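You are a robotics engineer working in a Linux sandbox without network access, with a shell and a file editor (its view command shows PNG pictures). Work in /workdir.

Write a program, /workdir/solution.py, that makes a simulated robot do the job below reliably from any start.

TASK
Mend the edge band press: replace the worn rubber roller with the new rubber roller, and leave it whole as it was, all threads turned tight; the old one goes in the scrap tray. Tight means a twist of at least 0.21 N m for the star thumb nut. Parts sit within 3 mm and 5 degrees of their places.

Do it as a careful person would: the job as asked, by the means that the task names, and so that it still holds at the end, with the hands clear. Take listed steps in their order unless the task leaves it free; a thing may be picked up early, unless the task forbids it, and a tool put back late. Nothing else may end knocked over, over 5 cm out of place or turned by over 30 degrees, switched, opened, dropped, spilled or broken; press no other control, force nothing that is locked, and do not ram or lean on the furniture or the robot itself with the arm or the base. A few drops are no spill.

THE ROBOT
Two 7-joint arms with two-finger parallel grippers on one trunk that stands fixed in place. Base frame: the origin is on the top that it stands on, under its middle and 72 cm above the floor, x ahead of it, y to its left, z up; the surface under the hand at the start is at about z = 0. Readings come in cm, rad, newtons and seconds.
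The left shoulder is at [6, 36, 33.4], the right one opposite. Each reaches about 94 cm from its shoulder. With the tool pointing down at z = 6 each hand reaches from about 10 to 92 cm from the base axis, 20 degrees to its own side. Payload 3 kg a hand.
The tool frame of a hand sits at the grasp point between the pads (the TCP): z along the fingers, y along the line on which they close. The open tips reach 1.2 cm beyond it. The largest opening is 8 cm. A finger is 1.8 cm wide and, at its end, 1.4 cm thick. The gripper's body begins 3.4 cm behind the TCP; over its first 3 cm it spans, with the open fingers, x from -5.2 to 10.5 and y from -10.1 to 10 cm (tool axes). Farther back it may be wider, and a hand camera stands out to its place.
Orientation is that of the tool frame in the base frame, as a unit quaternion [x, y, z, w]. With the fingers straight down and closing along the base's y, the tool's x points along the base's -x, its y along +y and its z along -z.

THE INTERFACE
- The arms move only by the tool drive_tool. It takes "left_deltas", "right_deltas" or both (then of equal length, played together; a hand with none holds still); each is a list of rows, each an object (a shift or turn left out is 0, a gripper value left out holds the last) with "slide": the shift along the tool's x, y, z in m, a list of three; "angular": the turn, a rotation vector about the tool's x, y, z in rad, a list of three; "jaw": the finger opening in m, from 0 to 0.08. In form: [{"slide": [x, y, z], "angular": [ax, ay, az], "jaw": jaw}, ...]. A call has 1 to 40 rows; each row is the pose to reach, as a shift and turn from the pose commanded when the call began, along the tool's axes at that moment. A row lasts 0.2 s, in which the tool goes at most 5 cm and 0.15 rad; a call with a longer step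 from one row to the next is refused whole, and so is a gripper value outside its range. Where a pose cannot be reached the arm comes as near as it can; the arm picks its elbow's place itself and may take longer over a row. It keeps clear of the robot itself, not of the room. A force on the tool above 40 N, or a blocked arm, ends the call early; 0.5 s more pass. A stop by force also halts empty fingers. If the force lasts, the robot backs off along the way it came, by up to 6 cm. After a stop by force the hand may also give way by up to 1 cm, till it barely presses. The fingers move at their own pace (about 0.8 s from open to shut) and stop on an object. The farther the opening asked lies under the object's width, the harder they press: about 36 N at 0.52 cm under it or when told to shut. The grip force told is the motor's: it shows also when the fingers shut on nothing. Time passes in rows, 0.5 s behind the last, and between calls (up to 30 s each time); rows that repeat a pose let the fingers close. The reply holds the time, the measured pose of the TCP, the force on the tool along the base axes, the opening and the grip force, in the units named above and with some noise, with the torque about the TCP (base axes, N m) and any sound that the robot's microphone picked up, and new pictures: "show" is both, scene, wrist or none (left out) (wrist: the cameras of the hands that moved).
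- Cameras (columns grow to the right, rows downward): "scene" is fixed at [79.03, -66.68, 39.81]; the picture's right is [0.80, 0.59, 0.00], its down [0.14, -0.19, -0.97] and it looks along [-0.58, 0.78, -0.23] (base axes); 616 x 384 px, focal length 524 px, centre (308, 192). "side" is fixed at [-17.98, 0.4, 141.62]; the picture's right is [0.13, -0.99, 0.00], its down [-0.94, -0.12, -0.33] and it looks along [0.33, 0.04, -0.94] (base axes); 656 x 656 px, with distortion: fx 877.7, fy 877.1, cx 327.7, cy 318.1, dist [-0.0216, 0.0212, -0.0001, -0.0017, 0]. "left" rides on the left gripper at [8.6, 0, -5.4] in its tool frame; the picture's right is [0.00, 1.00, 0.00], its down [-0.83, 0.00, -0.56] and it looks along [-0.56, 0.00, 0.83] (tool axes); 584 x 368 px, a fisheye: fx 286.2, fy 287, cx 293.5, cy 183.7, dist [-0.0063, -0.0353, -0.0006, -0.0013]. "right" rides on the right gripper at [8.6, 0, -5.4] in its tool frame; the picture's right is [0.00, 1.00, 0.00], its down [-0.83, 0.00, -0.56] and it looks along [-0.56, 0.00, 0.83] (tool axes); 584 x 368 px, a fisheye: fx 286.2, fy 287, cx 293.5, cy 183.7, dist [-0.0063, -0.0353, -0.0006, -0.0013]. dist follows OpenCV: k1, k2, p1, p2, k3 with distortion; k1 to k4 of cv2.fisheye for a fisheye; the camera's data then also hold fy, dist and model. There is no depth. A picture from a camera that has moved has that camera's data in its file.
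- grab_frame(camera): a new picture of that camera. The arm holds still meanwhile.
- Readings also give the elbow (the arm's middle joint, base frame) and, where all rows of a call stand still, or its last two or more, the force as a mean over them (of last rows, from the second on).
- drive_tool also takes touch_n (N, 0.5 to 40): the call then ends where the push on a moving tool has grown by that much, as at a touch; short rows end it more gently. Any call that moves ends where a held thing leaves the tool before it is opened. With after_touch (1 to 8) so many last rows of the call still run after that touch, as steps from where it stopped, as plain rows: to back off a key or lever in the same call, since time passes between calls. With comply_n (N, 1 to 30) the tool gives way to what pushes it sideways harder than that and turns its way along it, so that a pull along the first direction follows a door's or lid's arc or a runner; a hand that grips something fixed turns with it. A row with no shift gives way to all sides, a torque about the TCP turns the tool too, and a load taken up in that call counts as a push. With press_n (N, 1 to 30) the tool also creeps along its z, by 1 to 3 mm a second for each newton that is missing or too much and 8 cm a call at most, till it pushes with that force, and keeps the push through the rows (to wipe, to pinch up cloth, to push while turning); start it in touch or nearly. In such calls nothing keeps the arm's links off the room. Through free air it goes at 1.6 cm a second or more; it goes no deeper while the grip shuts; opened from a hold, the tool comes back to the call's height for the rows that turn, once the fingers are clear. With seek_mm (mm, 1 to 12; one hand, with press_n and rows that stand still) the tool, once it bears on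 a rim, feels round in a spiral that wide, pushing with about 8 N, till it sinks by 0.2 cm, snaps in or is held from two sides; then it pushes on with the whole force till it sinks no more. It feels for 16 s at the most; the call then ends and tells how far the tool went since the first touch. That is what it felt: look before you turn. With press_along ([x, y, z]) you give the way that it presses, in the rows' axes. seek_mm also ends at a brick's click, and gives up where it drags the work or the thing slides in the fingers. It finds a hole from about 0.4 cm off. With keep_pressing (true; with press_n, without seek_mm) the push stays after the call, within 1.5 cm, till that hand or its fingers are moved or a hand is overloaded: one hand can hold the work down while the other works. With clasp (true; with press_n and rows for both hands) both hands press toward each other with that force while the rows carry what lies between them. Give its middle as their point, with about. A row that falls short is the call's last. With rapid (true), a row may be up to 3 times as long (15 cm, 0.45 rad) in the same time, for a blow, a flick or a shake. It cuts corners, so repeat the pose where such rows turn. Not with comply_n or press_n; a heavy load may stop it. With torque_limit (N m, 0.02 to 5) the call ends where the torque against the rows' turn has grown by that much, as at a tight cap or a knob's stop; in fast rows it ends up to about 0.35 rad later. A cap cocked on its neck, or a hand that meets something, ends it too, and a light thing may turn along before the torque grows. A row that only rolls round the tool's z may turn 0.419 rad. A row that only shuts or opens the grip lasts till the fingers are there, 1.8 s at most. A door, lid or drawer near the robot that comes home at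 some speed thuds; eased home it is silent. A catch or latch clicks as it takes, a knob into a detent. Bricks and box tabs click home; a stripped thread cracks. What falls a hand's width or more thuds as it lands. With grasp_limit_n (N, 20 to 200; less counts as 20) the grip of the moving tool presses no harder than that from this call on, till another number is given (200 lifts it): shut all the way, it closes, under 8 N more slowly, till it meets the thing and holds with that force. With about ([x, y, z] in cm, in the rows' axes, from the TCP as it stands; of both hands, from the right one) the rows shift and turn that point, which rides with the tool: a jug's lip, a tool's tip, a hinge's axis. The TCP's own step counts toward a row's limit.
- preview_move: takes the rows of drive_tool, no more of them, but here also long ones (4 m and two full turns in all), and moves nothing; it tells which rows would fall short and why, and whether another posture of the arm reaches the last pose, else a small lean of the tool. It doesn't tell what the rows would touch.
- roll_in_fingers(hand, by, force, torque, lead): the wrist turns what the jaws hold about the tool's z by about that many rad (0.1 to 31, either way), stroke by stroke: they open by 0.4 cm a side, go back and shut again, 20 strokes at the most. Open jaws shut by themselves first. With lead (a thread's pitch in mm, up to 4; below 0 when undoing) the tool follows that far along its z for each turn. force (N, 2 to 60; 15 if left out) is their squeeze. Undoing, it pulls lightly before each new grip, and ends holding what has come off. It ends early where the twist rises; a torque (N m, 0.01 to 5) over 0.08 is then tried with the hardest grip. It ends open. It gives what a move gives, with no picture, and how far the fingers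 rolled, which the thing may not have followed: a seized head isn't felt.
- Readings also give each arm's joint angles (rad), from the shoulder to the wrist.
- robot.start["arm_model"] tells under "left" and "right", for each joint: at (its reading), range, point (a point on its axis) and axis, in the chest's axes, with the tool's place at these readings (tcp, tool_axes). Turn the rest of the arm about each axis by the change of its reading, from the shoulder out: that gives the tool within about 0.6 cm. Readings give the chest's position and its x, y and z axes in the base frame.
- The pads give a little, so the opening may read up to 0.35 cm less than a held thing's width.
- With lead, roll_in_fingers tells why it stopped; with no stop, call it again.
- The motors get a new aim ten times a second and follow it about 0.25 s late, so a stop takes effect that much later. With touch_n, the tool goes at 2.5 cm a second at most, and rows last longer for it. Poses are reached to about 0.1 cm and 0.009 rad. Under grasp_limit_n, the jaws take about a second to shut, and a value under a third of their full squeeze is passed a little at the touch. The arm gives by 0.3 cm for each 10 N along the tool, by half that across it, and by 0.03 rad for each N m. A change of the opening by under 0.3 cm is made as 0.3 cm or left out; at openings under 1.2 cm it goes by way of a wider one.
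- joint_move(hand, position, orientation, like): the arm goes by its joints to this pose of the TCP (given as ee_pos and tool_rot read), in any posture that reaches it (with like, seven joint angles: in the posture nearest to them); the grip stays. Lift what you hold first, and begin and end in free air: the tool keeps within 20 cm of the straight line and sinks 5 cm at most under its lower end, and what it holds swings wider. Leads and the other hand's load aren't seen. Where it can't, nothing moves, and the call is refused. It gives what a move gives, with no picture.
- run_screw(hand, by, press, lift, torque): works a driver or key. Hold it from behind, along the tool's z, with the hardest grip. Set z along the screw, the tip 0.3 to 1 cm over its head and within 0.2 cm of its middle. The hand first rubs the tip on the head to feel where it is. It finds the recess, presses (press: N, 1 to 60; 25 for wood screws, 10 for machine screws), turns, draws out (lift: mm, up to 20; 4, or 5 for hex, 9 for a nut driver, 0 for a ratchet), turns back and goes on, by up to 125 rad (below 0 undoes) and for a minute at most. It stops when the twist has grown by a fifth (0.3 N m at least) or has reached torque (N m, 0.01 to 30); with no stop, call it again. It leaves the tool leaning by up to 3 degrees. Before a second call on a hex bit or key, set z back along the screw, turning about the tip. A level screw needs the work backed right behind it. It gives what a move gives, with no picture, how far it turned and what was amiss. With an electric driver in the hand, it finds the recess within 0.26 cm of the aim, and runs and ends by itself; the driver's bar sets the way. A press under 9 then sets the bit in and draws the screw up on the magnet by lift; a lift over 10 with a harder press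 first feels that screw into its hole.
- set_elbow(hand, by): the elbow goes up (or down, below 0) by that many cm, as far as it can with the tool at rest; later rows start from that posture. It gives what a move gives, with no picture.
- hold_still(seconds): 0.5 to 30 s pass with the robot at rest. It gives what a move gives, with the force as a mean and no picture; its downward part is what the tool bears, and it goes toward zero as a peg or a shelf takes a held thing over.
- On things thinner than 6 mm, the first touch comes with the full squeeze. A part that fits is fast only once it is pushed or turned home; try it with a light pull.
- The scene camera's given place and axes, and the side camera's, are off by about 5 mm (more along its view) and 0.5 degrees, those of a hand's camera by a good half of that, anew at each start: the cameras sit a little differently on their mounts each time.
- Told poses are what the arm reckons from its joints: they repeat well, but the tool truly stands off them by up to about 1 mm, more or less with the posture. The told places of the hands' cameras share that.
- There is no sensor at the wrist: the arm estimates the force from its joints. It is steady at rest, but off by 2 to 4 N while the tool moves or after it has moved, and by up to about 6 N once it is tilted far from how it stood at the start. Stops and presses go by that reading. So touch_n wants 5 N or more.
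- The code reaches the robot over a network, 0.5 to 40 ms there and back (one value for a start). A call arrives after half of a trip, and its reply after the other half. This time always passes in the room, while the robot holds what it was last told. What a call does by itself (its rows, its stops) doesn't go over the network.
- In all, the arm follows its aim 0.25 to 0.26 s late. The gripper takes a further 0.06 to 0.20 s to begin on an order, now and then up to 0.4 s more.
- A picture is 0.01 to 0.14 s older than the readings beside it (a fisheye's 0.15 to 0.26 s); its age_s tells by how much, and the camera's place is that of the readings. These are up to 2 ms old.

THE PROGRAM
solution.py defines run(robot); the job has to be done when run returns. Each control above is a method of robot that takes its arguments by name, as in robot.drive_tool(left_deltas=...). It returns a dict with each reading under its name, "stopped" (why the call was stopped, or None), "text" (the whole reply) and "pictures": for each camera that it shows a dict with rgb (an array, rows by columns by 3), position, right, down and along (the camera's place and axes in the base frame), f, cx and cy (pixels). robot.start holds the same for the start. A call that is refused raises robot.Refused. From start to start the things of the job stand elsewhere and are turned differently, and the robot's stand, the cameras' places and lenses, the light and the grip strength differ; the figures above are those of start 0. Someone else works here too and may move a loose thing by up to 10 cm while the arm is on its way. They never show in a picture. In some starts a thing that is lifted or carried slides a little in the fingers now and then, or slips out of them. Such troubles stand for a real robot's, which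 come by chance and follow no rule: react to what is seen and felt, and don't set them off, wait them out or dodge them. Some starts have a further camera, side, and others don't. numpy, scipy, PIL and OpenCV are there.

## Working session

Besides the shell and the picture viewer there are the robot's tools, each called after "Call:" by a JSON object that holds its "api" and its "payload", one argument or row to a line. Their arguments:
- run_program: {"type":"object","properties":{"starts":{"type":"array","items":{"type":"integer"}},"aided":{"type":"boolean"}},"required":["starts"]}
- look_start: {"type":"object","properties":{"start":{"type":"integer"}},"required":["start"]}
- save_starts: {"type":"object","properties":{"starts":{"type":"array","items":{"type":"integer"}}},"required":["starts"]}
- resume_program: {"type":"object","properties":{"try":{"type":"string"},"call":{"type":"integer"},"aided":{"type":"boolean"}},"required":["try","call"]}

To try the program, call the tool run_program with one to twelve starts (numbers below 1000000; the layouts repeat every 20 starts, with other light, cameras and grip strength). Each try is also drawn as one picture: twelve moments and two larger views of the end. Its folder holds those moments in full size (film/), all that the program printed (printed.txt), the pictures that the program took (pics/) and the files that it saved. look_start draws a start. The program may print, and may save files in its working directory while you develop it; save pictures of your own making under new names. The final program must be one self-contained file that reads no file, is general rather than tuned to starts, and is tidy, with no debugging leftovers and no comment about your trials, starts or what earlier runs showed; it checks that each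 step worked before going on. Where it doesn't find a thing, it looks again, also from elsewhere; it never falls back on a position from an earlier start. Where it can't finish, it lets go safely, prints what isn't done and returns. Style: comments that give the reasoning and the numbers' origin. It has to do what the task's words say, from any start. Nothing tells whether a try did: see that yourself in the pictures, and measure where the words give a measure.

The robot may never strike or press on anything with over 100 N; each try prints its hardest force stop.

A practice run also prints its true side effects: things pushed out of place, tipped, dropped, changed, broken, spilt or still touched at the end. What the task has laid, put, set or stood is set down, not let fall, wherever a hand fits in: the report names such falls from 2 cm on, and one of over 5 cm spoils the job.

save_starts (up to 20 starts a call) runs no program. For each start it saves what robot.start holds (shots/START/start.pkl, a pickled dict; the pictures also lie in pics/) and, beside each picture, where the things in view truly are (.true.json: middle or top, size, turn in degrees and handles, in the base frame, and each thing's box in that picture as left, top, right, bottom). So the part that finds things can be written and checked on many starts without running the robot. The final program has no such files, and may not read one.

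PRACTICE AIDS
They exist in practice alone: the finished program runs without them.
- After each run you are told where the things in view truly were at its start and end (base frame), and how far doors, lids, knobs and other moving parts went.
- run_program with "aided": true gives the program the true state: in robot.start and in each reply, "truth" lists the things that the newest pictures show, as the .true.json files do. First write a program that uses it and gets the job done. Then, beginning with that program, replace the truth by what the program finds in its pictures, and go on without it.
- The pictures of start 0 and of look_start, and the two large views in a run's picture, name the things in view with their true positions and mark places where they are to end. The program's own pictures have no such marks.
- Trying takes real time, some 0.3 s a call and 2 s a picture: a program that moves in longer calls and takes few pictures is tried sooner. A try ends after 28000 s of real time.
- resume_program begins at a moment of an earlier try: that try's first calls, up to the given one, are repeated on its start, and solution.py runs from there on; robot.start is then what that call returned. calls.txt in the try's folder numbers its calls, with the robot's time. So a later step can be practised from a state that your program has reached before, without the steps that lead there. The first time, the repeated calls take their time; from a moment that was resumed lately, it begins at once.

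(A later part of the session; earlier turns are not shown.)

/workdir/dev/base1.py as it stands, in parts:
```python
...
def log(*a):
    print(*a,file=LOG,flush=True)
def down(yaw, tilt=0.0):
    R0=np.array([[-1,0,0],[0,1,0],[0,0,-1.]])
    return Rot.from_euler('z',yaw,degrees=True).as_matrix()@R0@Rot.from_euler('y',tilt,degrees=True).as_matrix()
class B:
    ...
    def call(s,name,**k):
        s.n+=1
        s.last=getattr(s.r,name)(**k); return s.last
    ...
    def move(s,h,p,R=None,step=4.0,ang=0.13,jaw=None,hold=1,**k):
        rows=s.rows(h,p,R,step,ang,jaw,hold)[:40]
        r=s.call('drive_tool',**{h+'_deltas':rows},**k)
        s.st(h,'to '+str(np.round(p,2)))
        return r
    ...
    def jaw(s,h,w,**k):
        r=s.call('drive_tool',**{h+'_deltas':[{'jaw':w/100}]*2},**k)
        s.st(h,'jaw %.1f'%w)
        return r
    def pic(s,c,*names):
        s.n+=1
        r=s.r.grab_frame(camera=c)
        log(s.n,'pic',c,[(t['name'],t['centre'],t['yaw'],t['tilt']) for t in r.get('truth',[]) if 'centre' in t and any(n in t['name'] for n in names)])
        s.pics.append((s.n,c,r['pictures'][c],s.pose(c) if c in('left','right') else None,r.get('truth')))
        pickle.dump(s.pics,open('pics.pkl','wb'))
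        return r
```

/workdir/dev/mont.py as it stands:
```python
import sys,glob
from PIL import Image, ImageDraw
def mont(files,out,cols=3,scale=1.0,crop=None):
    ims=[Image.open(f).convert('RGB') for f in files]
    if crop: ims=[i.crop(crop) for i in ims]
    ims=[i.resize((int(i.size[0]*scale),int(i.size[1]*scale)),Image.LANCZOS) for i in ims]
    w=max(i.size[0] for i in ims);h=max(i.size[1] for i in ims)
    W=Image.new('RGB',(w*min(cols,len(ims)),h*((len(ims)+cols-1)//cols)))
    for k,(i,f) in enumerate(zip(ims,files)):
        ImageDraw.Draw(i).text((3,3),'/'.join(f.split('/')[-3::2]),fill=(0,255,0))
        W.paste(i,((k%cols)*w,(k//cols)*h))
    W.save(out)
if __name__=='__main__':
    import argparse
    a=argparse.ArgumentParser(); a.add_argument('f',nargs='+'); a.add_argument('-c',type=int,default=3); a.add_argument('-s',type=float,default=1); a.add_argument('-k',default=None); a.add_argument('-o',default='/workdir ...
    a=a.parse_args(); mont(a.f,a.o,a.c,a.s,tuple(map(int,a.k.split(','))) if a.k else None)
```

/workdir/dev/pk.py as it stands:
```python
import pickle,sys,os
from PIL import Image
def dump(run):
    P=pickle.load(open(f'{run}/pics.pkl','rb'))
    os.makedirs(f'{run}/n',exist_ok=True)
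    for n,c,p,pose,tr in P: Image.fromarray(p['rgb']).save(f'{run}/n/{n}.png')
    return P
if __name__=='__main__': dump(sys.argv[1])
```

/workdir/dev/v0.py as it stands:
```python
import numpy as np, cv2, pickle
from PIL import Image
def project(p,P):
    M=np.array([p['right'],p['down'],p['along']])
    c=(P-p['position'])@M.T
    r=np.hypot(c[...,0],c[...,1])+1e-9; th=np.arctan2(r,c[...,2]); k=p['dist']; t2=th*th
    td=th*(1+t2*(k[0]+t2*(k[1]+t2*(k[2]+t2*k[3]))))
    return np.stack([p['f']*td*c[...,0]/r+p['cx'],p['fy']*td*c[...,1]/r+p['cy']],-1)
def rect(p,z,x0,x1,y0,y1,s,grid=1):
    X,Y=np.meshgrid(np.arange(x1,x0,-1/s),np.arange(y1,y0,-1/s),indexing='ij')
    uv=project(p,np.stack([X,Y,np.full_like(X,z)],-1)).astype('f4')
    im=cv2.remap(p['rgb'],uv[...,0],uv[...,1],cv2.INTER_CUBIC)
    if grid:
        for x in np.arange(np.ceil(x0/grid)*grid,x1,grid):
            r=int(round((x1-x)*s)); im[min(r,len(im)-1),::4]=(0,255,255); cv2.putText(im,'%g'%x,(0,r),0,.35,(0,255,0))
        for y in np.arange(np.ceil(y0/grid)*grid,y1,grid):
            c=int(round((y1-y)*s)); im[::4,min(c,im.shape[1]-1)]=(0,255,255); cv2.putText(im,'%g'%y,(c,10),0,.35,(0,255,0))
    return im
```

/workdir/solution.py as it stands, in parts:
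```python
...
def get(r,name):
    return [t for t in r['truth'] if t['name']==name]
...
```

View /workdir/pics/t.png

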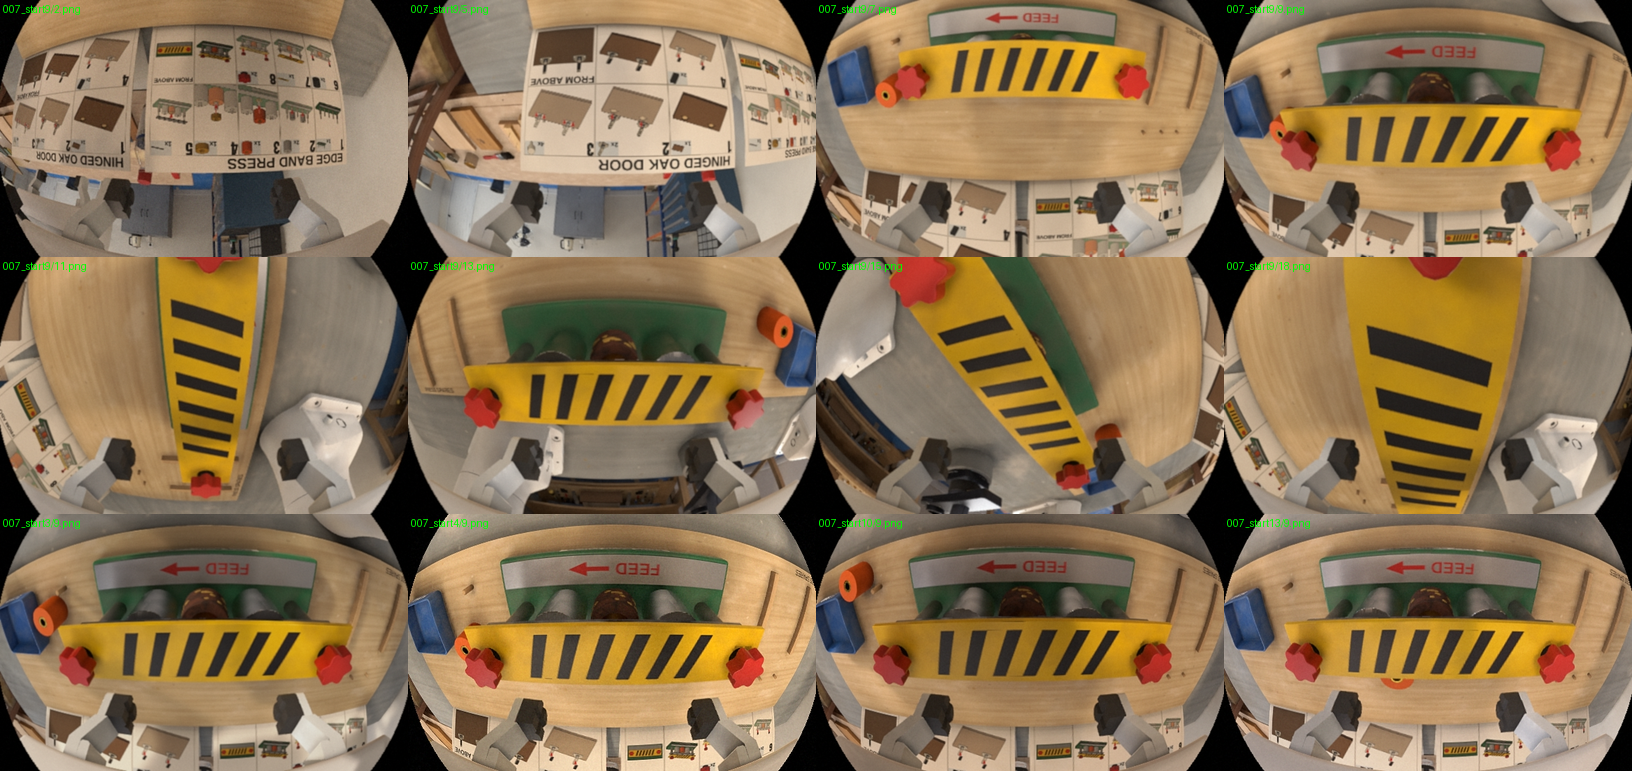

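```bash
cd /workdir; cat dev/base1.py > solution.py; cat >> solution.py <<'EOF'
def run(robot):
    b=B(robot); h='right'
    T=robot.start
    X,Y=get(T,'finger guard')[0]['centre'][:2]
    b.move('left',[35,55,38],down(0))
    b.move(h,[33,-2,36],down(0,25),hold=2); b.pic(h)
    c=get(T,'new rubber roller')[0]
    if c['tilt']<45: return
    b.move(h,[X+16.5,Y-8,24],down(90))
    b.jaw(h,3)
    for t in (0,-15,-30,-45,15,30,45,60):
        y=Y-8
        b.move(h,[X+16.5,y,14],down(90,t),hold=2)
        b.move(h,[X+16.5,y,2],None,touch_n=6,step=0.31)
        log('TILT',t,b.last[h+'_ee_pos'],b.last[h+'_wrist_torque'],b.last[h+'_force'],b.last[h+'_joint angles'])
        if t in(-45,45,60): b.pic('scene')
        b.move(h,[X+16.5,y,14],None)
EOF
```

```text
(no output)
```

Call:
{"api": "run_program", "payload": {
  "starts": [7,6,13,17],
  "aided": true
}}

```text
start 7: the program crashed; ended at 0 s after 0 calls; force stops 0; side effects: none; picture: runs/008_start7/film.png
truly, at the start (base frame, cm): steel roller middle [27.9, 8.0, 6.8], turned -90.0 degrees; steel roller middle [27.9, -2.0, 6.8], turned -90.0 degrees; new rubber roller middle [15.2, -18.4, 2.2], turned 94.0 degrees; brass collar middle [27.9, 3.0, 8.8], turned -90.0 degrees; roller yoke middle [27.9, 3.0, 9.8], turned -90.0 degrees; spacer sleeve middle [27.9, -6.8, 11.1], turned -90.0 degrees; finger guard middle [27.9, 3.0, 12.3], turned -90.0 degrees; star thumb nut middle [27.9, 12.8, 13.6], turned -90.0 degrees; star thumb nut middle [27.9, -6.8, 13.6], turned -90.0 degrees; worn rubber roller middle [27.9, 3.0, 6.2], turned -90.0 degrees; scrap top [29.9, -21.3, 2.2], turned 6.0 degrees; press leaflet middle [64.4, 25.5, 13.3], turned -90.0 degrees; lid middle [81.0, 1.0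, 23.6], turned 70.0 degrees; hinge leaflet middle [64.4, -19.5, 13.3], turned -90.0 degrees; scrap tray middle [29.9, -21.3, 3.6], turned 6.0 degrees; white spirit bottle middle [81.0, 1.0, 12.2], turned 70.0 degrees
truly, at the end (base frame, cm): steel roller middle [27.9, 8.0, 6.8], turned -90.0 degrees; steel roller middle [27.9, -2.0, 6.8], turned -90.0 degrees; new rubber roller middle [15.2, -18.4, 2.2], turned 94.0 degrees; brass collar middle [27.9, 3.0, 8.8], turned -90.0 degrees; roller yoke middle [27.9, 3.0, 9.8], turned -90.0 degrees; spacer sleeve middle [27.9, -6.8, 11.1], turned -90.0 degrees; finger guard middle [27.9, 3.0, 12.3], turned -90.0 degrees; star thumb nut middle [27.9, 12.8, 13.6], turned -90.0 degrees; star thumb nut middle [27.9, -6.8, 13.6], turned -90.0 degrees; worn rubber roller middle [27.9, 3.0, 6.2], turned -90.0 degrees; scrap top [29.9, -21.3, 2.2], turned 6.0 degrees; press leaflet middle [64.4, 25.5, 13.3], turned -90.0 degrees; lid middle [81.0, 1.0, 23.6], turned 70.0 degrees; hinge leaflet middle [64.4, -19.5, 13.3], turned -90.0 degrees; scrap tray middle [29.9, -21.3, 3.6], turned 6.0 degrees; white spirit bottle middle [81.0, 1.0, 12.2], turned 70.0 degrees
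Traceback (most recent call last):
  File "solution.py", line 60, in run
    X,Y=get(T,'finger guard')[0]['centre'][:2]
        ^^^
NameError: name 'get' is not defined. Did you mean: 'set'?

start 6: the program crashed; ended at 0 s after 0 calls; force stops 0; side effects: none; picture: runs/008_start6/film.png
truly, at the start (base frame, cm): steel roller middle [22.9, 23.0, 6.8], turned -90.0 degrees; steel roller middle [22.9, 13.0, 6.8], turned -90.0 degrees; new rubber roller middle [15.1, 1.4, 3.8], turned 167.0 degrees; brass collar middle [22.9, 18.0, 8.8], turned -90.0 degrees; roller yoke middle [22.9, 18.0, 9.8], turned -90.0 degrees; spacer sleeve middle [22.9, 27.8, 11.1], turned -90.0 degrees; spacer sleeve middle [22.9, 8.2, 11.1], turned -90.0 degrees; finger guard middle [22.9, 18.0, 12.3], turned -90.0 degrees; star thumb nut middle [22.9, 27.8, 13.6], turned -90.0 degrees; star thumb nut middle [22.9, 8.2, 13.6], turned -90.0 degrees; worn rubber roller middle [22.9, 18.0, 6.2], turned -90.0 degrees; scrap top [27.2, -7.4, 2.2], turned 51.0 degrees; hinge leaflet middle [59.4, -4.5, 13.3], turned -90.0 degrees; lid middle [76.0, 16.0, 23.6], turned 70.0 degrees; white spirit bottle middle [76.0, 16.0, 12.2], turned 70.0 degrees; scrap tray middle [27.2, -7.4, 3.6], turned 51.0 degrees
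truly, at the end (base frame, cm): steel roller middle [22.9, 23.0, 6.8], turned -90.0 degrees; steel roller middle [22.9, 13.0, 6.8], turned -90.0 degrees; new rubber roller middle [15.1, 1.4, 3.8], turned 167.0 degrees; brass collar middle [22.9, 18.0, 8.8], turned -90.0 degrees; roller yoke middle [22.9, 18.0, 9.8], turned -90.0 degrees; spacer sleeve middle [22.9, 27.8, 11.1], turned -90.0 degrees; spacer sleeve middle [22.9, 8.2, 11.1], turned -90.0 degrees; finger guard middle [22.9, 18.0, 12.3], turned -90.0 degrees; star thumb nut middle [22.9, 27.8, 13.6], turned -90.0 degrees; star thumb nut middle [22.9, 8.2, 13.6], turned -90.0 degrees; worn rubber roller middle [22.9, 18.0, 6.2], turned -90.0 degrees; scrap top [27.2, -7.4, 2.2], turned 51.0 degrees; hinge leaflet middle [59.4, -4.5, 13.3], turned -90.0 degrees; lid middle [76.0, 16.0, 23.6], turned 70.0 degrees; white spirit bottle middle [76.0, 16.0, 12.2], turned 70.0 degrees; scrap tray middle [27.2, -7.4, 3.6], turned 51.0 degrees
Traceback (most recent call last):
  File "solution.py", line 60, in run
    X,Y=get(T,'finger guard')[0]['centre'][:2]
        ^^^
NameError: name 'get' is not defined. Did you mean: 'set'?

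start 13: the program crashed; ended at 0 s after 0 calls; force stops 0; side effects: none; picture: runs/008_start13/film.png
truly, at the start (base frame, cm): steel roller middle [27.9, 28.0, 6.8], turned -90.0 degrees; steel roller middle [27.9, 18.0, 6.8], turned -90.0 degrees; new rubber roller middle [37.1, 18.8, 3.8], turned -66.0 degrees; brass collar middle [27.9, 23.0, 8.8], turned -90.0 degrees; roller yoke middle [27.9, 23.0, 9.8], turned -90.0 degrees; spacer sleeve middle [27.9, 32.8, 11.1], turned -90.0 degrees; spacer sleeve middle [27.9, 13.2, 11.1], turned -90.0 degrees; finger guard middle [27.9, 23.0, 12.3], turned -90.0 degrees; star thumb nut middle [27.9, 32.8, 13.6], turned -90.0 degrees; star thumb nut middle [27.9, 13.2, 13.6], turned -90.0 degrees; worn rubber roller middle [27.9, 23.0, 6.2], turned -90.0 degrees; scrap top [28.9, -9.0, 2.2], turned -90.0 degrees; hinge leaflet middle [64.4, 0.5, 13.3], turned -90.0 degrees; press leaflet middle [64.4, 45.5, 13.3], turned -90.0 degrees; lid middle [81.0, 21.0, 23.6], turned 70.0 degrees; scrap tray middle [28.9, -9.0, 3.6], turned -90.0 degrees
truly, at the end (base frame, cm): steel roller middle [27.9, 28.0, 6.8], turned -90.0 degrees; steel roller middle [27.9, 18.0, 6.8], turned -90.0 degrees; new rubber roller middle [37.1, 18.8, 3.8], turned -66.0 degrees; brass collar middle [27.9, 23.0, 8.8], turned -90.0 degrees; roller yoke middle [27.9, 23.0, 9.8], turned -90.0 degrees; spacer sleeve middle [27.9, 32.8, 11.1], turned -90.0 degrees; spacer sleeve middle [27.9, 13.2, 11.1], turned -90.0 degrees; finger guard middle [27.9, 23.0, 12.3], turned -90.0 degrees; star thumb nut middle [27.9, 32.8, 13.6], turned -90.0 degrees; star thumb nut middle [27.9, 13.2, 13.6], turned -90.0 degrees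; worn rubber roller middle [27.9, 23.0, 6.2], turned -90.0 degrees; scrap top [28.9, -9.0, 2.2], turned -90.0 degrees; hinge leaflet middle [64.4, 0.5, 13.3], turned -90.0 degrees; press leaflet middle [64.4, 45.5, 13.3], turned -90.0 degrees; lid middle [81.0, 21.0, 23.6], turned 70.0 degrees; scrap tray middle [28.9, -9.0, 3.6], turned -90.0 degrees
Traceback (most recent call last):
  File "solution.py", line 60, in run
    X,Y=get(T,'finger guard')[0]['centre'][:2]
        ^^^
NameError: name 'get' is not defined. Did you mean: 'set'?

start 17: the program crashed; ended at 0 s after 0 calls; force stops 0; side effects: none; picture: runs/008_start17/film.png
truly, at the start (base frame, cm): steel roller middle [27.9, 8.0, 6.8], turned -90.0 degrees; steel roller middle [27.9, -2.0, 6.8], turned -90.0 degrees; new rubber roller middle [34.1, -18.3, 3.8], turned -110.0 degrees; brass collar middle [27.9, 3.0, 8.8], turned -90.0 degrees; roller yoke middle [27.9, 3.0, 9.8], turned -90.0 degrees; finger guard middle [27.9, 3.0, 12.3], turned -90.0 degrees; star thumb nut middle [27.9, 12.8, 13.6], turned -90.0 degrees; star thumb nut middle [27.9, -6.8, 13.6], turned -90.0 degrees; worn rubber roller middle [27.9, 3.0, 6.2], turned -90.0 degrees; scrap top [21.1, -22.6, 2.2], turned 146.0 degrees; press leaflet middle [64.4, 25.5, 13.3], turned -90.0 degrees; hinge leaflet middle [64.4, -19.5, 13.3], turned -90.0 degrees; lid middle [81.0, 1.0, 23.6], turned 70.0 degrees
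truly, at the end (base frame, cm): steel roller middle [27.9, 8.0, 6.8], turned -90.0 degrees; steel roller middle [27.9, -2.0, 6.8], turned -90.0 degrees; new rubber roller middle [34.1, -18.3, 3.8], turned -110.0 degrees; brass collar middle [27.9, 3.0, 8.8], turned -90.0 degrees; roller yoke middle [27.9, 3.0, 9.8], turned -90.0 degrees; finger guard middle [27.9, 3.0, 12.3], turned -90.0 degrees; star thumb nut middle [27.9, 12.8, 13.6], turned -90.0 degrees; star thumb nut middle [27.9, -6.8, 13.6], turned -90.0 degrees; worn rubber roller middle [27.9, 3.0, 6.2], turned -90.0 degrees; scrap top [21.1, -22.6, 2.2], turned 146.0 degrees; press leaflet middle [64.4, 25.5, 13.3], turned -90.0 degrees; hinge leaflet middle [64.4, -19.5, 13.3], turned -90.0 degrees; lid middle [81.0, 1.0, 23.6], turned 70.0 degrees
Traceback (most recent call last):
  File "solution.py", line 60, in run
    X,Y=get(T,'finger guard')[0]['centre'][:2]
        ^^^
NameError: name 'get' is not defined. Did you mean: 'set'?
```

```bash
cd /workdir; cat >> dev/base1.py <<'EOF'
def get(r,name):
    return [t for t in r['truth'] if t['name']==name]
EOF
cat >> solution.py <<'EOF'
def get(r,name):
    return [t for t in r['truth'] if t['name']==name]
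EOF
python -m pyflakes solution.py 2>&1 | head
```

```text
python3.13: No module named pyflakes
```

Call:
{"api": "run_program", "payload": {
  "starts": [7,6],
  "aided": true
}}

```text
start 7: the program ran to its end; ended at 96 s after 32 calls; force stops 0; side effects: none; picture: runs/009_start7/film.png
truly, at the start (base frame, cm): steel roller middle [27.9, 8.0, 6.8], turned -90.0 degrees; steel roller middle [27.9, -2.0, 6.8], turned -90.0 degrees; new rubber roller middle [15.2, -18.4, 2.2], turned 94.0 degrees; brass collar middle [27.9, 3.0, 8.8], turned -90.0 degrees; roller yoke middle [27.9, 3.0, 9.8], turned -90.0 degrees; spacer sleeve middle [27.9, -6.8, 11.1], turned -90.0 degrees; finger guard middle [27.9, 3.0, 12.3], turned -90.0 degrees; star thumb nut middle [27.9, 12.8, 13.6], turned -90.0 degrees; star thumb nut middle [27.9, -6.8, 13.6], turned -90.0 degrees; worn rubber roller middle [27.9, 3.0, 6.2], turned -90.0 degrees; scrap top [29.9, -21.3, 2.2], turned 6.0 degrees; press leaflet middle [64.4, 25.5, 13.3], turned -90.0 degrees; lid middle [81.0, 1.0, 23.6], turned 70.0 degrees; hinge leaflet middle [64.4, -19.5, 13.3], turned -90.0 degrees; scrap tray middle [29.9, -21.3, 3.6], turned 6.0 degrees; white spirit bottle middle [81.0, 1.0, 12.2], turned 70.0 degrees
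truly, at the end (base frame, cm): steel roller middle [27.9, 8.0, 6.8], turned -90.0 degrees; steel roller middle [27.9, -2.0, 6.8], turned -90.0 degrees; new rubber roller middle [15.2, -18.4, 2.2], turned 94.0 degrees; brass collar middle [27.9, 3.0, 8.8], turned -90.0 degrees; roller yoke middle [27.9, 3.0, 9.8], turned -90.0 degrees; spacer sleeve middle [27.9, -6.8, 11.1], turned -90.0 degrees; finger guard middle [27.9, 3.0, 12.3], turned -90.0 degrees; star thumb nut middle [27.9, 12.8, 13.6], turned -90.0 degrees; star thumb nut middle [27.9, -6.8, 13.6], turned -90.0 degrees; worn rubber roller middle [27.9, 3.0, 6.2], turned -90.0 degrees; scrap top [29.9, -21.3, 2.2], turned 6.0 degrees; press job board middle [36.9, 3.0, 1.9], turned -90.0 degrees; press base middle [27.4, 3.0, 7.8], turned -90.0 degrees; scrap tray middle [29.9, -21.3, 3.6], turned 6.0 degrees; hinge leaflet middle [64.4, -19.5, 13.3], turned -90.0 degrees; press leaflet middle [64.4, 25.5, 13.3], turned -90.0 degrees

start 6: the program ran to its end; ended at 3 s after 3 calls; force stops 0; side effects: none; picture: runs/009_start6/film.png
truly, at the start (base frame, cm): steel roller middle [22.9, 23.0, 6.8], turned -90.0 degrees; steel roller middle [22.9, 13.0, 6.8], turned -90.0 degrees; new rubber roller middle [15.1, 1.4, 3.8], turned 167.0 degrees; brass collar middle [22.9, 18.0, 8.8], turned -90.0 degrees; roller yoke middle [22.9, 18.0, 9.8], turned -90.0 degrees; spacer sleeve middle [22.9, 27.8, 11.1], turned -90.0 degrees; spacer sleeve middle [22.9, 8.2, 11.1], turned -90.0 degrees; finger guard middle [22.9, 18.0, 12.3], turned -90.0 degrees; star thumb nut middle [22.9, 27.8, 13.6], turned -90.0 degrees; star thumb nut middle [22.9, 8.2, 13.6], turned -90.0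 degrees; worn rubber roller middle [22.9, 18.0, 6.2], turned -90.0 degrees; scrap top [27.2, -7.4, 2.2], turned 51.0 degrees; hinge leaflet middle [59.4, -4.5, 13.3], turned -90.0 degrees; lid middle [76.0, 16.0, 23.6], turned 70.0 degrees; white spirit bottle middle [76.0, 16.0, 12.2], turned 70.0 degrees; scrap tray middle [27.2, -7.4, 3.6], turned 51.0 degrees
truly, at the end (base frame, cm): steel roller middle [22.9, 23.0, 6.8], turned -90.0 degrees; steel roller middle [22.9, 13.0, 6.8], turned -90.0 degrees; new rubber roller middle [15.1, 1.4, 3.8], turned 167.0 degrees; brass collar middle [22.9, 18.0, 8.8], turned -90.0 degrees; roller yoke middle [22.9, 18.0, 9.8], turned -90.0 degrees; spacer sleeve middle [22.9, 27.8, 11.1], turned -90.0 degrees; spacer sleeve middle [22.9, 8.2, 11.1], turned -90.0 degrees; finger guard middle [22.9, 18.0, 12.3], turned -90.0 degrees; star thumb nut middle [22.9, 27.8, 13.6], turned -90.0 degrees; star thumb nut middle [22.9, 8.2, 13.6], turned -90.0 degrees; worn rubber roller middle [22.9, 18.0, 6.2], turned -90.0 degrees; scrap top [27.2, -7.4, 2.2], turned 51.0 degrees; scrap tray middle [27.2, -7.4, 3.6], turned 51.0 degrees; hinge leaflet middle [59.4, -4.5, 13.3], turned -90.0 degrees; press base middle [22.4, 18.0, 7.8], turned -90.0 degrees; press job board middle [31.9, 18.0, 1.9], turned -90.0 degrees
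```

```bash
cd /workdir; grep TILT runs/009_start7/log.txt; python dev/pk.py runs/009_start7; python dev/pk.py runs/009_start6; ls runs/009_start7/n; python dev/mont.py runs/009_start6/n/3.png $(ls runs/009_start7/n/*.png | sort -V) -c 3 -s 0.9
```

```text
TILT 0 [44.4, -5.05, 3.04] [-0.04, -0.12, 0.07] [-0.6, -0.7, -0.4] [0.452, 0.469, 0.183, 2.381, -0.269, 0.304, -0.698]
TILT -15 [44.4, -4.99, 3.25] [-0.04, -0.01, -0.06] [-0.5, -0.7, 1.2] [0.243, 0.494, 0.407, 2.459, 0.298, 0.084, -1.279]
TILT -30 [44.41, -5.03, 3.32] [0.21, 0.01, 0.04] [-1.3, -2.6, 0.0] [-0.122, 0.637, 0.799, 2.386, 1.194, 0.014, -2.255]
TILT -45 [44.38, -4.95, 5.06] [0.13, 0.01, -0.02] [-1.0, -2.1, -0.3] [-0.166, 0.569, 0.742, 2.368, 1.651, 0.326, -2.74]
TILT 15 [44.38, -5.0, 3.23] [0.01, 0.12, 0.0] [0.5, -1.2, 1.2] [0.48, 0.503, 0.215, 2.244, -0.524, 0.635, -0.436]
TILT 30 [44.45, -5.0, 3.35] [-0.28, 0.13, 0.05] [-0.3, 0.0, -0.9] [0.553, 0.586, 0.229, 2.08, -0.607, 0.979, -0.332]
TILT 45 [44.36, -4.98, 3.32] [-0.38, 0.3, 0.04] [0.5, -0.7, -1.0] [0.641, 0.705, 0.222, 1.904, -0.653, 1.292, -0.278]
TILT 60 [44.51, -4.96, 4.08] [-0.25, 0.3, 0.06] [0.9, 0.5, 0.9] [0.731, 0.841, 0.195, 1.709, -0.681, 1.602, -0.286]
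17.png
27.png
3.png
31.png
```

View /workdir/pics/t.png

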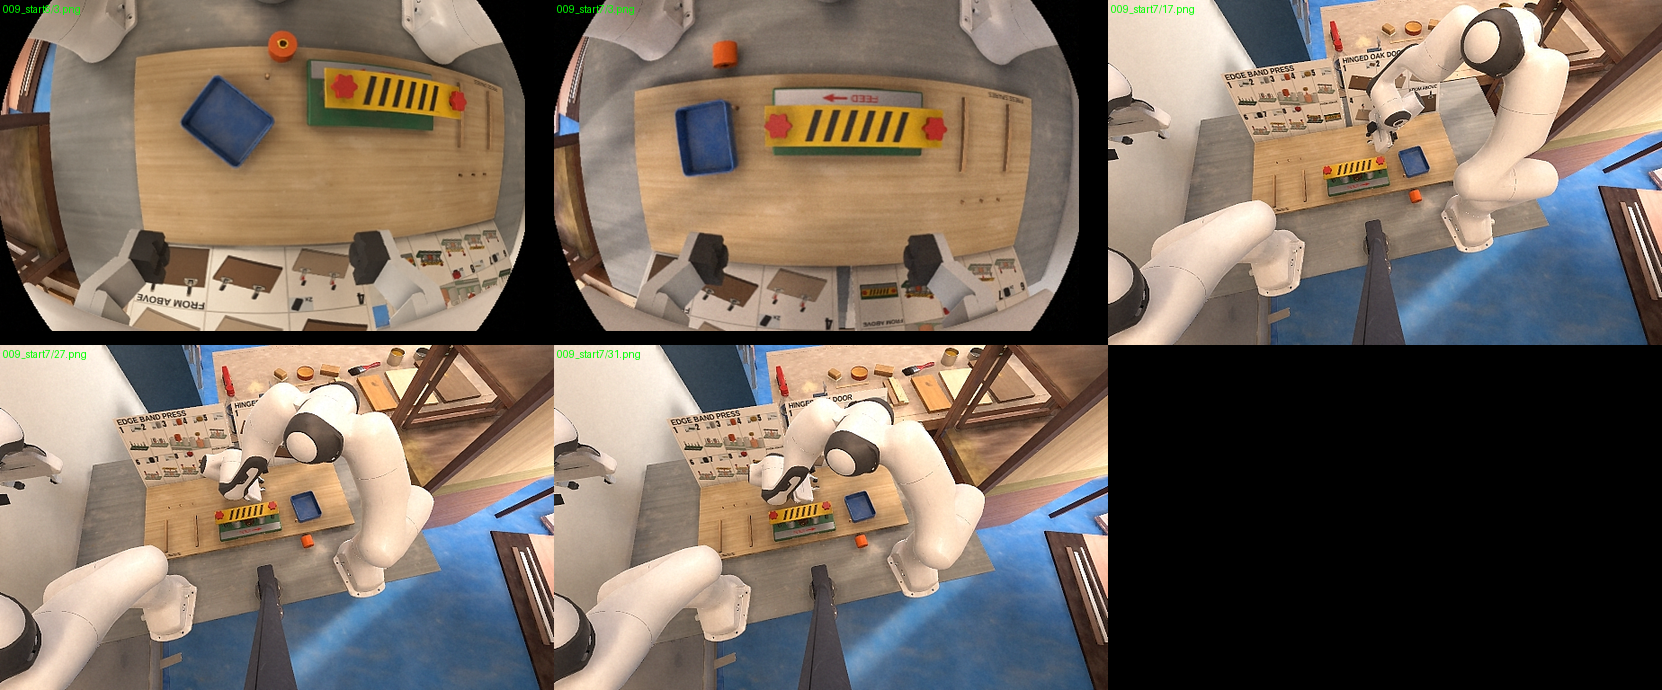

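```bash
cd /workdir; cat > dev/col.py <<'EOF'
import pickle,glob,numpy as np,cv2,sys
sys.path.insert(0,'dev')
from v0 import project
from collections import defaultdict
P=pickle.load(open('runs/005_start2/pics.pkl','rb'))
print(P[3][4][0])
print({k:v for k,v in P[3][2].items() if k!='rgb'})
S={'star thumb nut':(0.7,0.8),'spacer sleeve':(0.75,.8),'brass collar':(1.0,.5),'new rubber roller':(1.6,1.9),'worn rubber roller':(1.6,1.9)}
for run in ['005_start2','006_start5','006_start8','006_start0','006_start4','007_start9','007_start3','007_start13','007_start16','009_start6']:
    D=defaultdict(list)
    for n,c,p,pose,tr in pickle.load(open(f'runs/{run}/pics.pkl','rb')):
        if c!='right': continue
        im=p['rgb'].astype(float)+4
        def add(k,pts):
            uv=project(p,np.array(pts,float)); ok=(uv[:,0]>90)&(uv[:,0]<490)&(uv[:,1]>3)&(uv[:,1]<245)
            v=im[uv[ok,1].round().astype(int),uv[ok,0].round().astype(int)]
            if len(v): D[k].append(np.median(np.c_[np.log(v[:,0]/v[:,1]),np.log(v[:,2]/v[:,1]),np.log(v[:,1])],0))
        for t in tr or []:
            if 'centre' not in t: continue
            c0=np.array(t['centre'])
            if t['name'] in S and (c0[2]<4.5 or 'nut' in t['name']):
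                r,z=S[t['name']]; a=np.arange(12)*np.pi/6
                add(t['name'],c0+np.c_[r*np.cos(a),r*np.sin(a),np.full(12,z)])
            if t['name']=='finger guard': add('guard',c0+np.array([[x,y,.25] for x in(-1,0,1) for y in(-7.6,7.6)]))
            if t['name']=='roller yoke' and c0[2]<3: add('yoke',c0+np.array([[x,y,.4] for x in(-.5,0,.5) for y in(-7.4,-2.5,2.5,7.4)]))
            if t['name']=='scrap tray': add('tray',c0+np.array([[x,y,-1] for x in(-1,0,1) for y in(-1,1)]))
        hsv=cv2.cvtColor(p['rgb'],cv2.COLOR_RGB2HSV); m=(hsv[...,0]>10)&(hsv[...,0]<22)&(hsv[...,1]>50)&(hsv[...,1]<140)&(hsv[...,2]>90)
        v=im[m]
        if len(v)>20000: D['wood'].append(np.median(np.c_[np.log(v[:,0]/v[:,1]),np.log(v[:,2]/v[:,1]),np.log(v[:,1])],0))
    print(run); w=np.median(D['wood'],0)
    print('  ',' | '.join('%s %s±%s'%(k.split()[-2 if ' ' in k else 0][:6],np.round(np.median(v,0)-(w if k!='wood' else 0),2),np.round(np.std(v,0),2)[[0,2]]) for k,v in sorted(D.items())))
EOF
python dev/col.py
```

```text
{'name': 'steel roller', 'centre': [27.9, 18.0, 6.8], 'size': [4.4, 4.2, 5.2], 'yaw': -90.0, 'tilt': 0, 'foot_top_z': [4.2, 9.4]}
{'position': array([26.74, 31.23, 20.38]), 'right': array([ 0.9893,  0.1455, -0.    ]), 'down': array([ 0.1205, -0.8189,  0.5612]), 'along': array([ 0.0816, -0.5552, -0.8276]), 'f': 286.2, 'cx': 293.5, 'cy': 183.7, 'fy': 287.0, 'dist': array([-0.0063, -0.0353, -0.0006, -0.0013]), 'model': 'fisheye', 'age_s': 0.237}
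005_start2
   brass [ 0.16 -0.92 -0.45]±[0. 0.] | guard [ 0.07 -0.88  0.12]±[0.07 0.17] | rubber [ 0.66 -0.5  -0.47]±[0.21 0.03] | spacer [-0.13  0.26 -0.8 ]±[0.03 0.3 ] | thumb [ 0.8   0.25 -0.7 ]±[0.23 0.37] | tray [-0.42  0.66 -0.39]±[0.31 0.38] | wood [ 0.2  -0.32  4.88]±[0.   0.08] | rubber [ 0.26  0.06 -1.07]±[0. 0.] | yoke [-0.12  0.22 -0.28]±[0.01 0.04]
006_start5
   guard [ 0.17 -1.54  0.2 ]±[0.01 0.2 ] | rubber [ 0.74 -0.71 -0.4 ]±[0.01 0.04] | thumb [ 0.7   0.11 -0.4 ]±[0.12 0.07] | wood [ 0.18 -0.18  4.75]±[0.03 0.04] | yoke [-0.07  0.12 -0.01]±[0.   0.05]
006_start8
   guard [ 0.08 -1.34  0.12]±[0.01 0.12] | rubber [ 0.61 -0.39 -0.38]±[0.01 0.06] | thumb [ 0.54  0.25 -0.38]±[0.08 0.09] | wood [ 0.2  -0.33  5.01]±[0.02 0.05]
006_start0
   guard [ 0.11 -1.48 -0.25]±[0.02 0.1 ] | rubber [ 0.64 -0.5  -0.38]±[0.01 0.03] | wood [ 0.22 -0.34  4.92]±[0.03 0.04]
006_start4
   guard [ 0.12 -1.51 -0.24]±[0.02 0.09] | rubber [ 0.64 -0.54 -0.34]±[0.03 0.06] | wood [ 0.21 -0.32  5.02]±[0.02 0.05]
007_start9
   guard [ 0.08 -1.19  0.08]±[0.01 0.08] | rubber [ 0.67 -0.63 -0.59]±[0.11 0.25] | thumb [ 1.    0.15 -0.81]±[0.25 0.22] | wood [ 0.22 -0.34  4.93]±[0.01 0.08]
007_start3
   guard [ 0.08 -1.32  0.15]±[0.01 0.05] | rubber [ 0.68 -0.68 -0.54]±[0.03 0.17] | thumb [ 1.09  0.14 -0.98]±[0.13 0.13] | tray [-0.49  0.7  -0.57]±[0.01 0.05] | wood [ 0.2  -0.31  4.92]±[0.01 0.07]
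007_start13
   guard [ 0.08 -1.17  0.02]±[0.   0.06] | rubber [ 0.63 -0.51 -0.53]±[0.14 0.06] | thumb [ 0.95  0.16 -0.85]±[0.23 0.2 ] | wood [ 0.22 -0.31  5.06]±[0.   0.05]
007_start16
   guard [ 0.09 -1.22  0.07]±[0.01 0.08] | rubber [ 0.67 -0.67 -0.56]±[0.15 0.12] | thumb [ 0.94  0.13 -0.75]±[0.17 0.13] | wood [ 0.22 -0.36  4.93]±[0.01 0.06]
009_start6
   guard [ 0.1  -1.26  0.03]±[0. 0.] | rubber [ 0.64 -0.5  -0.44]±[0. 0.] | thumb [ 1.03  0.1  -1.  ]±[0. 0.] | tray [-0.44  0.66 -0.53]±[0. 0.] | wood [ 0.22 -0.33  4.88]±[0. 0.]
```

```bash
cd /workdir; python dev/pk.py runs/006_start5; python - <<'EOF'
import pickle
P=pickle.load(open('runs/006_start5/pics.pkl','rb'))
print([(n,[t['centre'] for t in tr if t['name']=='roller yoke'],[round(x,1) for x in map(float,pose[0])]) for n,c,p,pose,tr in P if pose is not None and any(t['name']=='roller yoke' and t['centre'][2]<8 for t in tr)][:6])
EOF
python dev/mont.py shots/{0..19}/pics/*_scene.png -c 5 -s 0.5
```

```text
[(213, [[42.0, 15.0, 2.2]], [27.9, 13.0, 12.4]), (218, [[42.0, 15.0, 2.2]], [27.8, 13.1, 12.4]), (223, [[42.0, 15.0, 2.2]], [27.9, 12.9, 12.4]), (228, [[42.0, 15.0, 2.2]], [28.0, 12.9, 12.4]), (233, [[42.0, 15.0, 2.2]], [27.8, 13.1, 12.4]), (238, [[42.0, 15.0, 2.2]], [28.0, 13.1, 12.4])]
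```

View /workdir/pics/t.png

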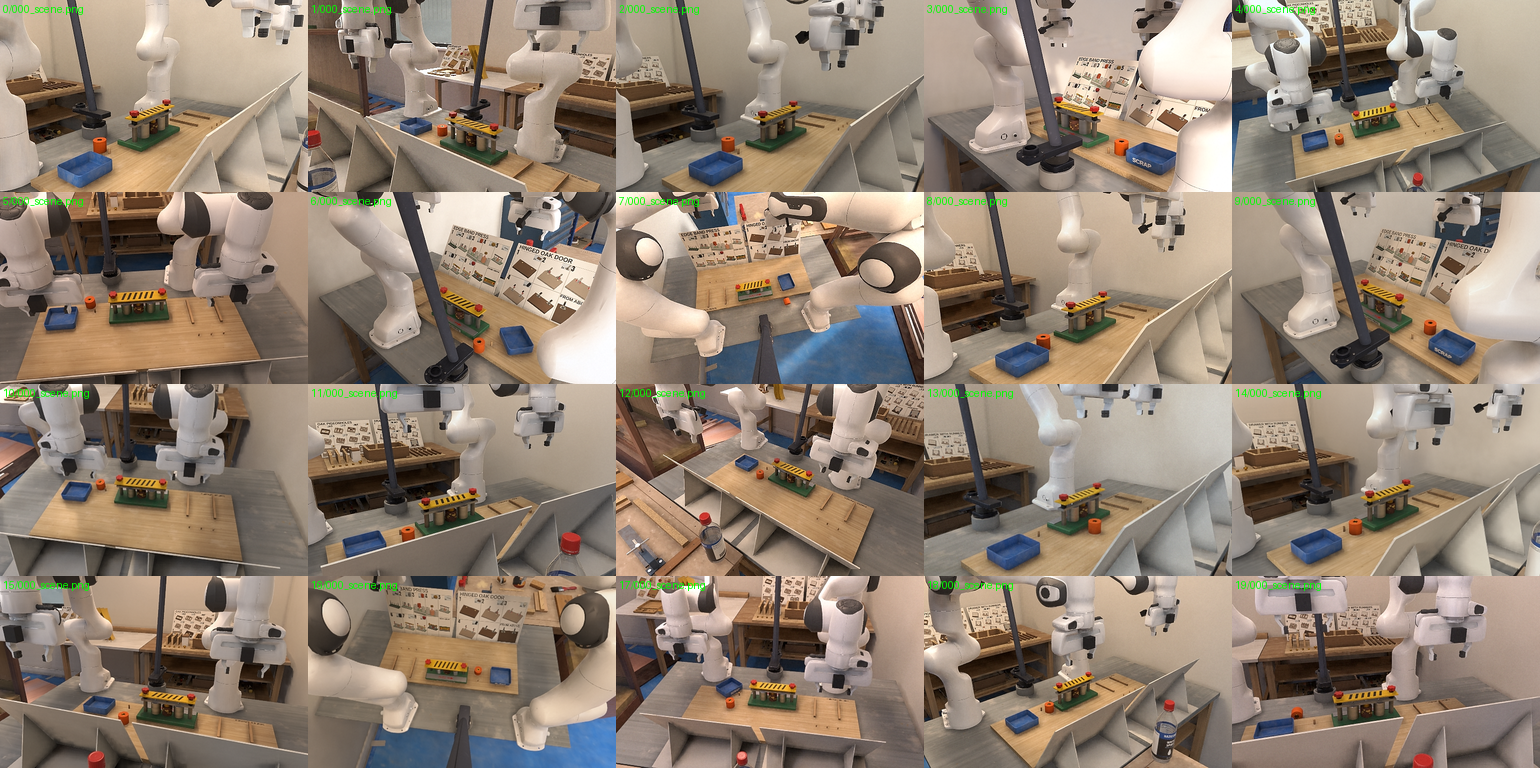

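```bash
cd /workdir; cat dev/base1.py > solution.py; cat >> solution.py <<'EOF'
def run(robot):
    b=B(robot)
    # left camera looks level at the right hand
    Rl=down(-90,-56)
    b.move('left',[40,22,40],down(-45,-28)); b.move('left',[40,22,36],Rl,hold=2)
    b.move('right',[40,-4,26],down(0),hold=2); b.pic('left')
    b.move('right',[40,-4,26],down(90),hold=2); b.pic('left')
    b.move('right',[40,-4,26],down(0),hold=2)
    b.move('right',[40,-4,26],down(-60),hold=2); b.pic('left')
    b.jaw('right',3); b.move('right',[40,-4,26],down(60),hold=2); b.move('right',[40,-4,26],down(90),hold=2); b.pic('left')
EOF
```

```text
(no output)
```

Call:
{"api": "run_program", "payload": {
  "starts": [1],
  "aided": true
}}

```text
start 1: the program ran to its end; ended at 25 s after 13 calls; force stops 0; side effects: none; picture: runs/010_start1/film.png
truly, at the start (base frame, cm): steel roller middle [22.9, 23.0, 6.8], turned -90.0 degrees; steel roller middle [22.9, 13.0, 6.8], turned -90.0 degrees; new rubber roller middle [19.9, -1.0, 3.8], turned -90.0 degrees; brass collar middle [22.9, 18.0, 8.8], turned -90.0 degrees; roller yoke middle [22.9, 18.0, 9.8], turned -90.0 degrees; spacer sleeve middle [22.9, 27.8, 11.1], turned -90.0 degrees; spacer sleeve middle [22.9, 8.2, 11.1], turned -90.0 degrees; finger guard middle [22.9, 18.0, 12.3], turned -90.0 degrees; star thumb nut middle [22.9, 27.8, 13.6], turned -90.0 degrees; star thumb nut middle [22.9, 8.2, 13.6], turned -90.0 degrees; worn rubber roller middle [22.9, 18.0, 6.2], turned -90.0 degrees; scrap top [23.9, -14.0, 2.2], turned -90.0 degrees; lid middle [76.0, 16.0, 23.6], turned 70.0 degrees; hinge leaflet middle [59.4, -4.5, 13.3], turned -90.0 degrees; white spirit bottle middle [76.0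, 16.0, 12.2], turned 70.0 degrees; press leaflet middle [59.4, 40.5, 13.3], turned -90.0 degrees
truly, at the end (base frame, cm): steel roller middle [22.9, 23.0, 6.8], turned -90.0 degrees; steel roller middle [22.9, 13.0, 6.8], turned -90.0 degrees; new rubber roller middle [19.9, -1.0, 3.8], turned -90.0 degrees; brass collar middle [22.9, 18.0, 8.8], turned -90.0 degrees; roller yoke middle [22.9, 18.0, 9.8], turned -90.0 degrees; spacer sleeve middle [22.9, 27.8, 11.1], turned -90.0 degrees; spacer sleeve middle [22.9, 8.2, 11.1], turned -90.0 degrees; finger guard middle [22.9, 18.0, 12.3], turned -90.0 degrees; star thumb nut middle [22.9, 27.8, 13.6], turned -90.0 degrees; star thumb nut middle [22.9, 8.2, 13.6], turned -90.0 degrees; worn rubber roller middle [22.9, 18.0, 6.2], turned -90.0 degrees; scrap top [23.9, -14.0, 2.2], turned -90.0 degrees; hinge leaflet middle [59.4, -4.5, 13.3], turned -90.0 degrees; scrap tray middle [23.9, -14.0, 3.6], turned -90.0 degrees; press job board middle [31.9, 18.0, 1.9], turned -90.0 degrees; press base middle [22.4, 18.0, 7.8], turned -90.0 degrees
```

```bash
cd /workdir; cat > dev/hv.py <<'EOF'
import pickle,numpy as np,cv2,sys,glob
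sys.path.insert(0,'dev')
from v0 import project
P=pickle.load(open(sorted(glob.glob('runs/*_start1/pics.pkl'))[-1],'rb'))
out=[]
for k,(n,c,p,pose,tr) in enumerate(P):
    if k==2: continue
    s=20
    X,Z=np.meshgrid(np.arange(-13,13,1/s),np.arange(18,-3,-1/s))
    uv=project(p,np.stack([40+X,np.full_like(X,-4),26+Z],-1)).astype('f4')
    im=cv2.remap(p['rgb'],uv[...,0],uv[...,1],cv2.INTER_CUBIC)
    for x in range(-12,13,2): im[::6,(x+13)*s]=(0,255,255); cv2.putText(im,str(x),((x+13)*s,10),0,.35,(255,0,0))
    for z in range(-2,18,2): im[(18-z)*s,::6]=(0,255,255); cv2.putText(im,str(z),(0,(18-z)*s),0,.35,(255,0,0))
    out.append(im); print(p['position'])
cv2.imwrite('pics/t.png',np.hstack(out)[...,::-1])
EOF
python dev/hv.py
```

```text
[39.96 31.35 31.87]
[39.96 31.35 31.87]
[39.96 31.35 31.87]
```

View /workdir/pics/t.png

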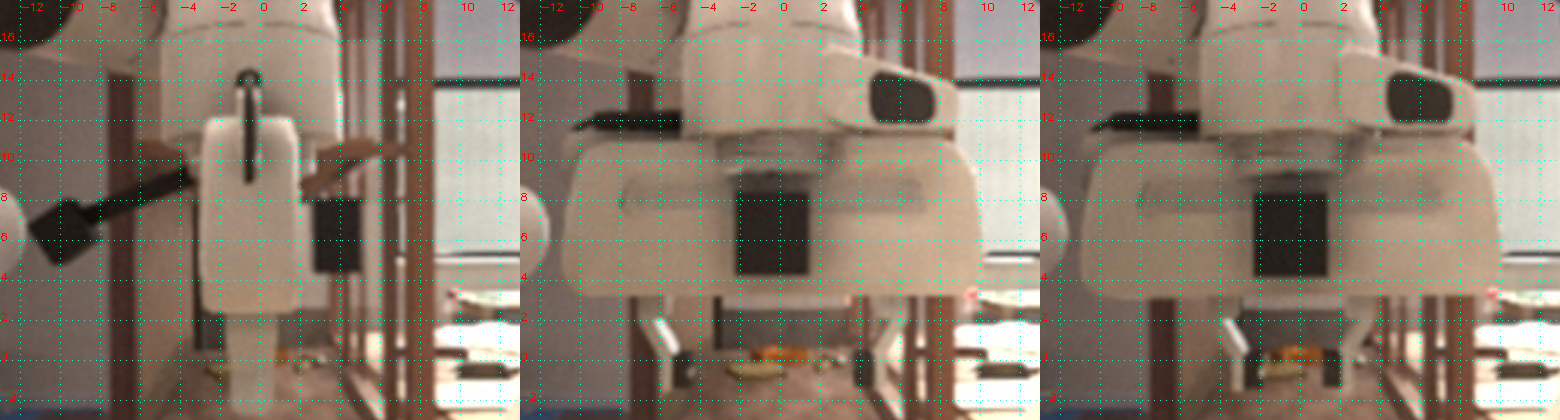

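```bash
cd /workdir; cat dev/base1.py > solution.py; cat >> solution.py <<'EOF'
def run(robot):
    b=B(robot); h='right'
    T=robot.start
    X,Y=get(T,'finger guard')[0]['centre'][:2]
    b.move('left',[35,55,38],down(0))
    y=Y-9.8
    b.move(h,[X,y,24],down(0),hold=2)
    def nut(tag):
        r=b.pic(h); t=min(get(r,'star thumb nut'),key=lambda t:abs(t['centre'][1]-y)); log('NUT',tag,t['centre'],t['yaw'])
    nut('first')
    b.move(h,[X,y,14.2],None,jaw=4.2,hold=2); b.move(h,[X,y,14.2],None,hold=2)
    r=b.r.preview_move(right_deltas=[{'slide':[0,0,-.05]},{'slide':[.2,0,0]}]); log('PREV',{k:v for k,v in r.items() if k!='pictures' and k!='truth'})
    r=b.r.preview_move(right_deltas=[{'slide':[0,0,-.05]},{'slide':[-.9,0,0]}]); log('PREV',{k:v for k,v in r.items() if k!='pictures' and k!='truth'})
    def tq(t,by=3):
        t0=b.last['time']
        r=b.call('roll_in_fingers',hand=h,by=by,force=30,lead=1.25*np.sign(by),**({'torque':t} if t else {})); log('NUT roll',t,by,round(r['time']-t0,1),r['right_joint angles'][6],r['right_ee_pos'],r['right_finger_gap'],r.get('heard'),r['stopped'],[ (k,v) for k,v in r.items() if 'roll' in k or 'turn' in k]); nut(t)
    for t in (0.2,0.3,0.35,0.45):
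        tq(0,-3); tq(t,8)
    for t in (0.45,0.6,0.8,1.1,1.5,2.0):
        tq(t)
EOF
```

```text
(no output)
```

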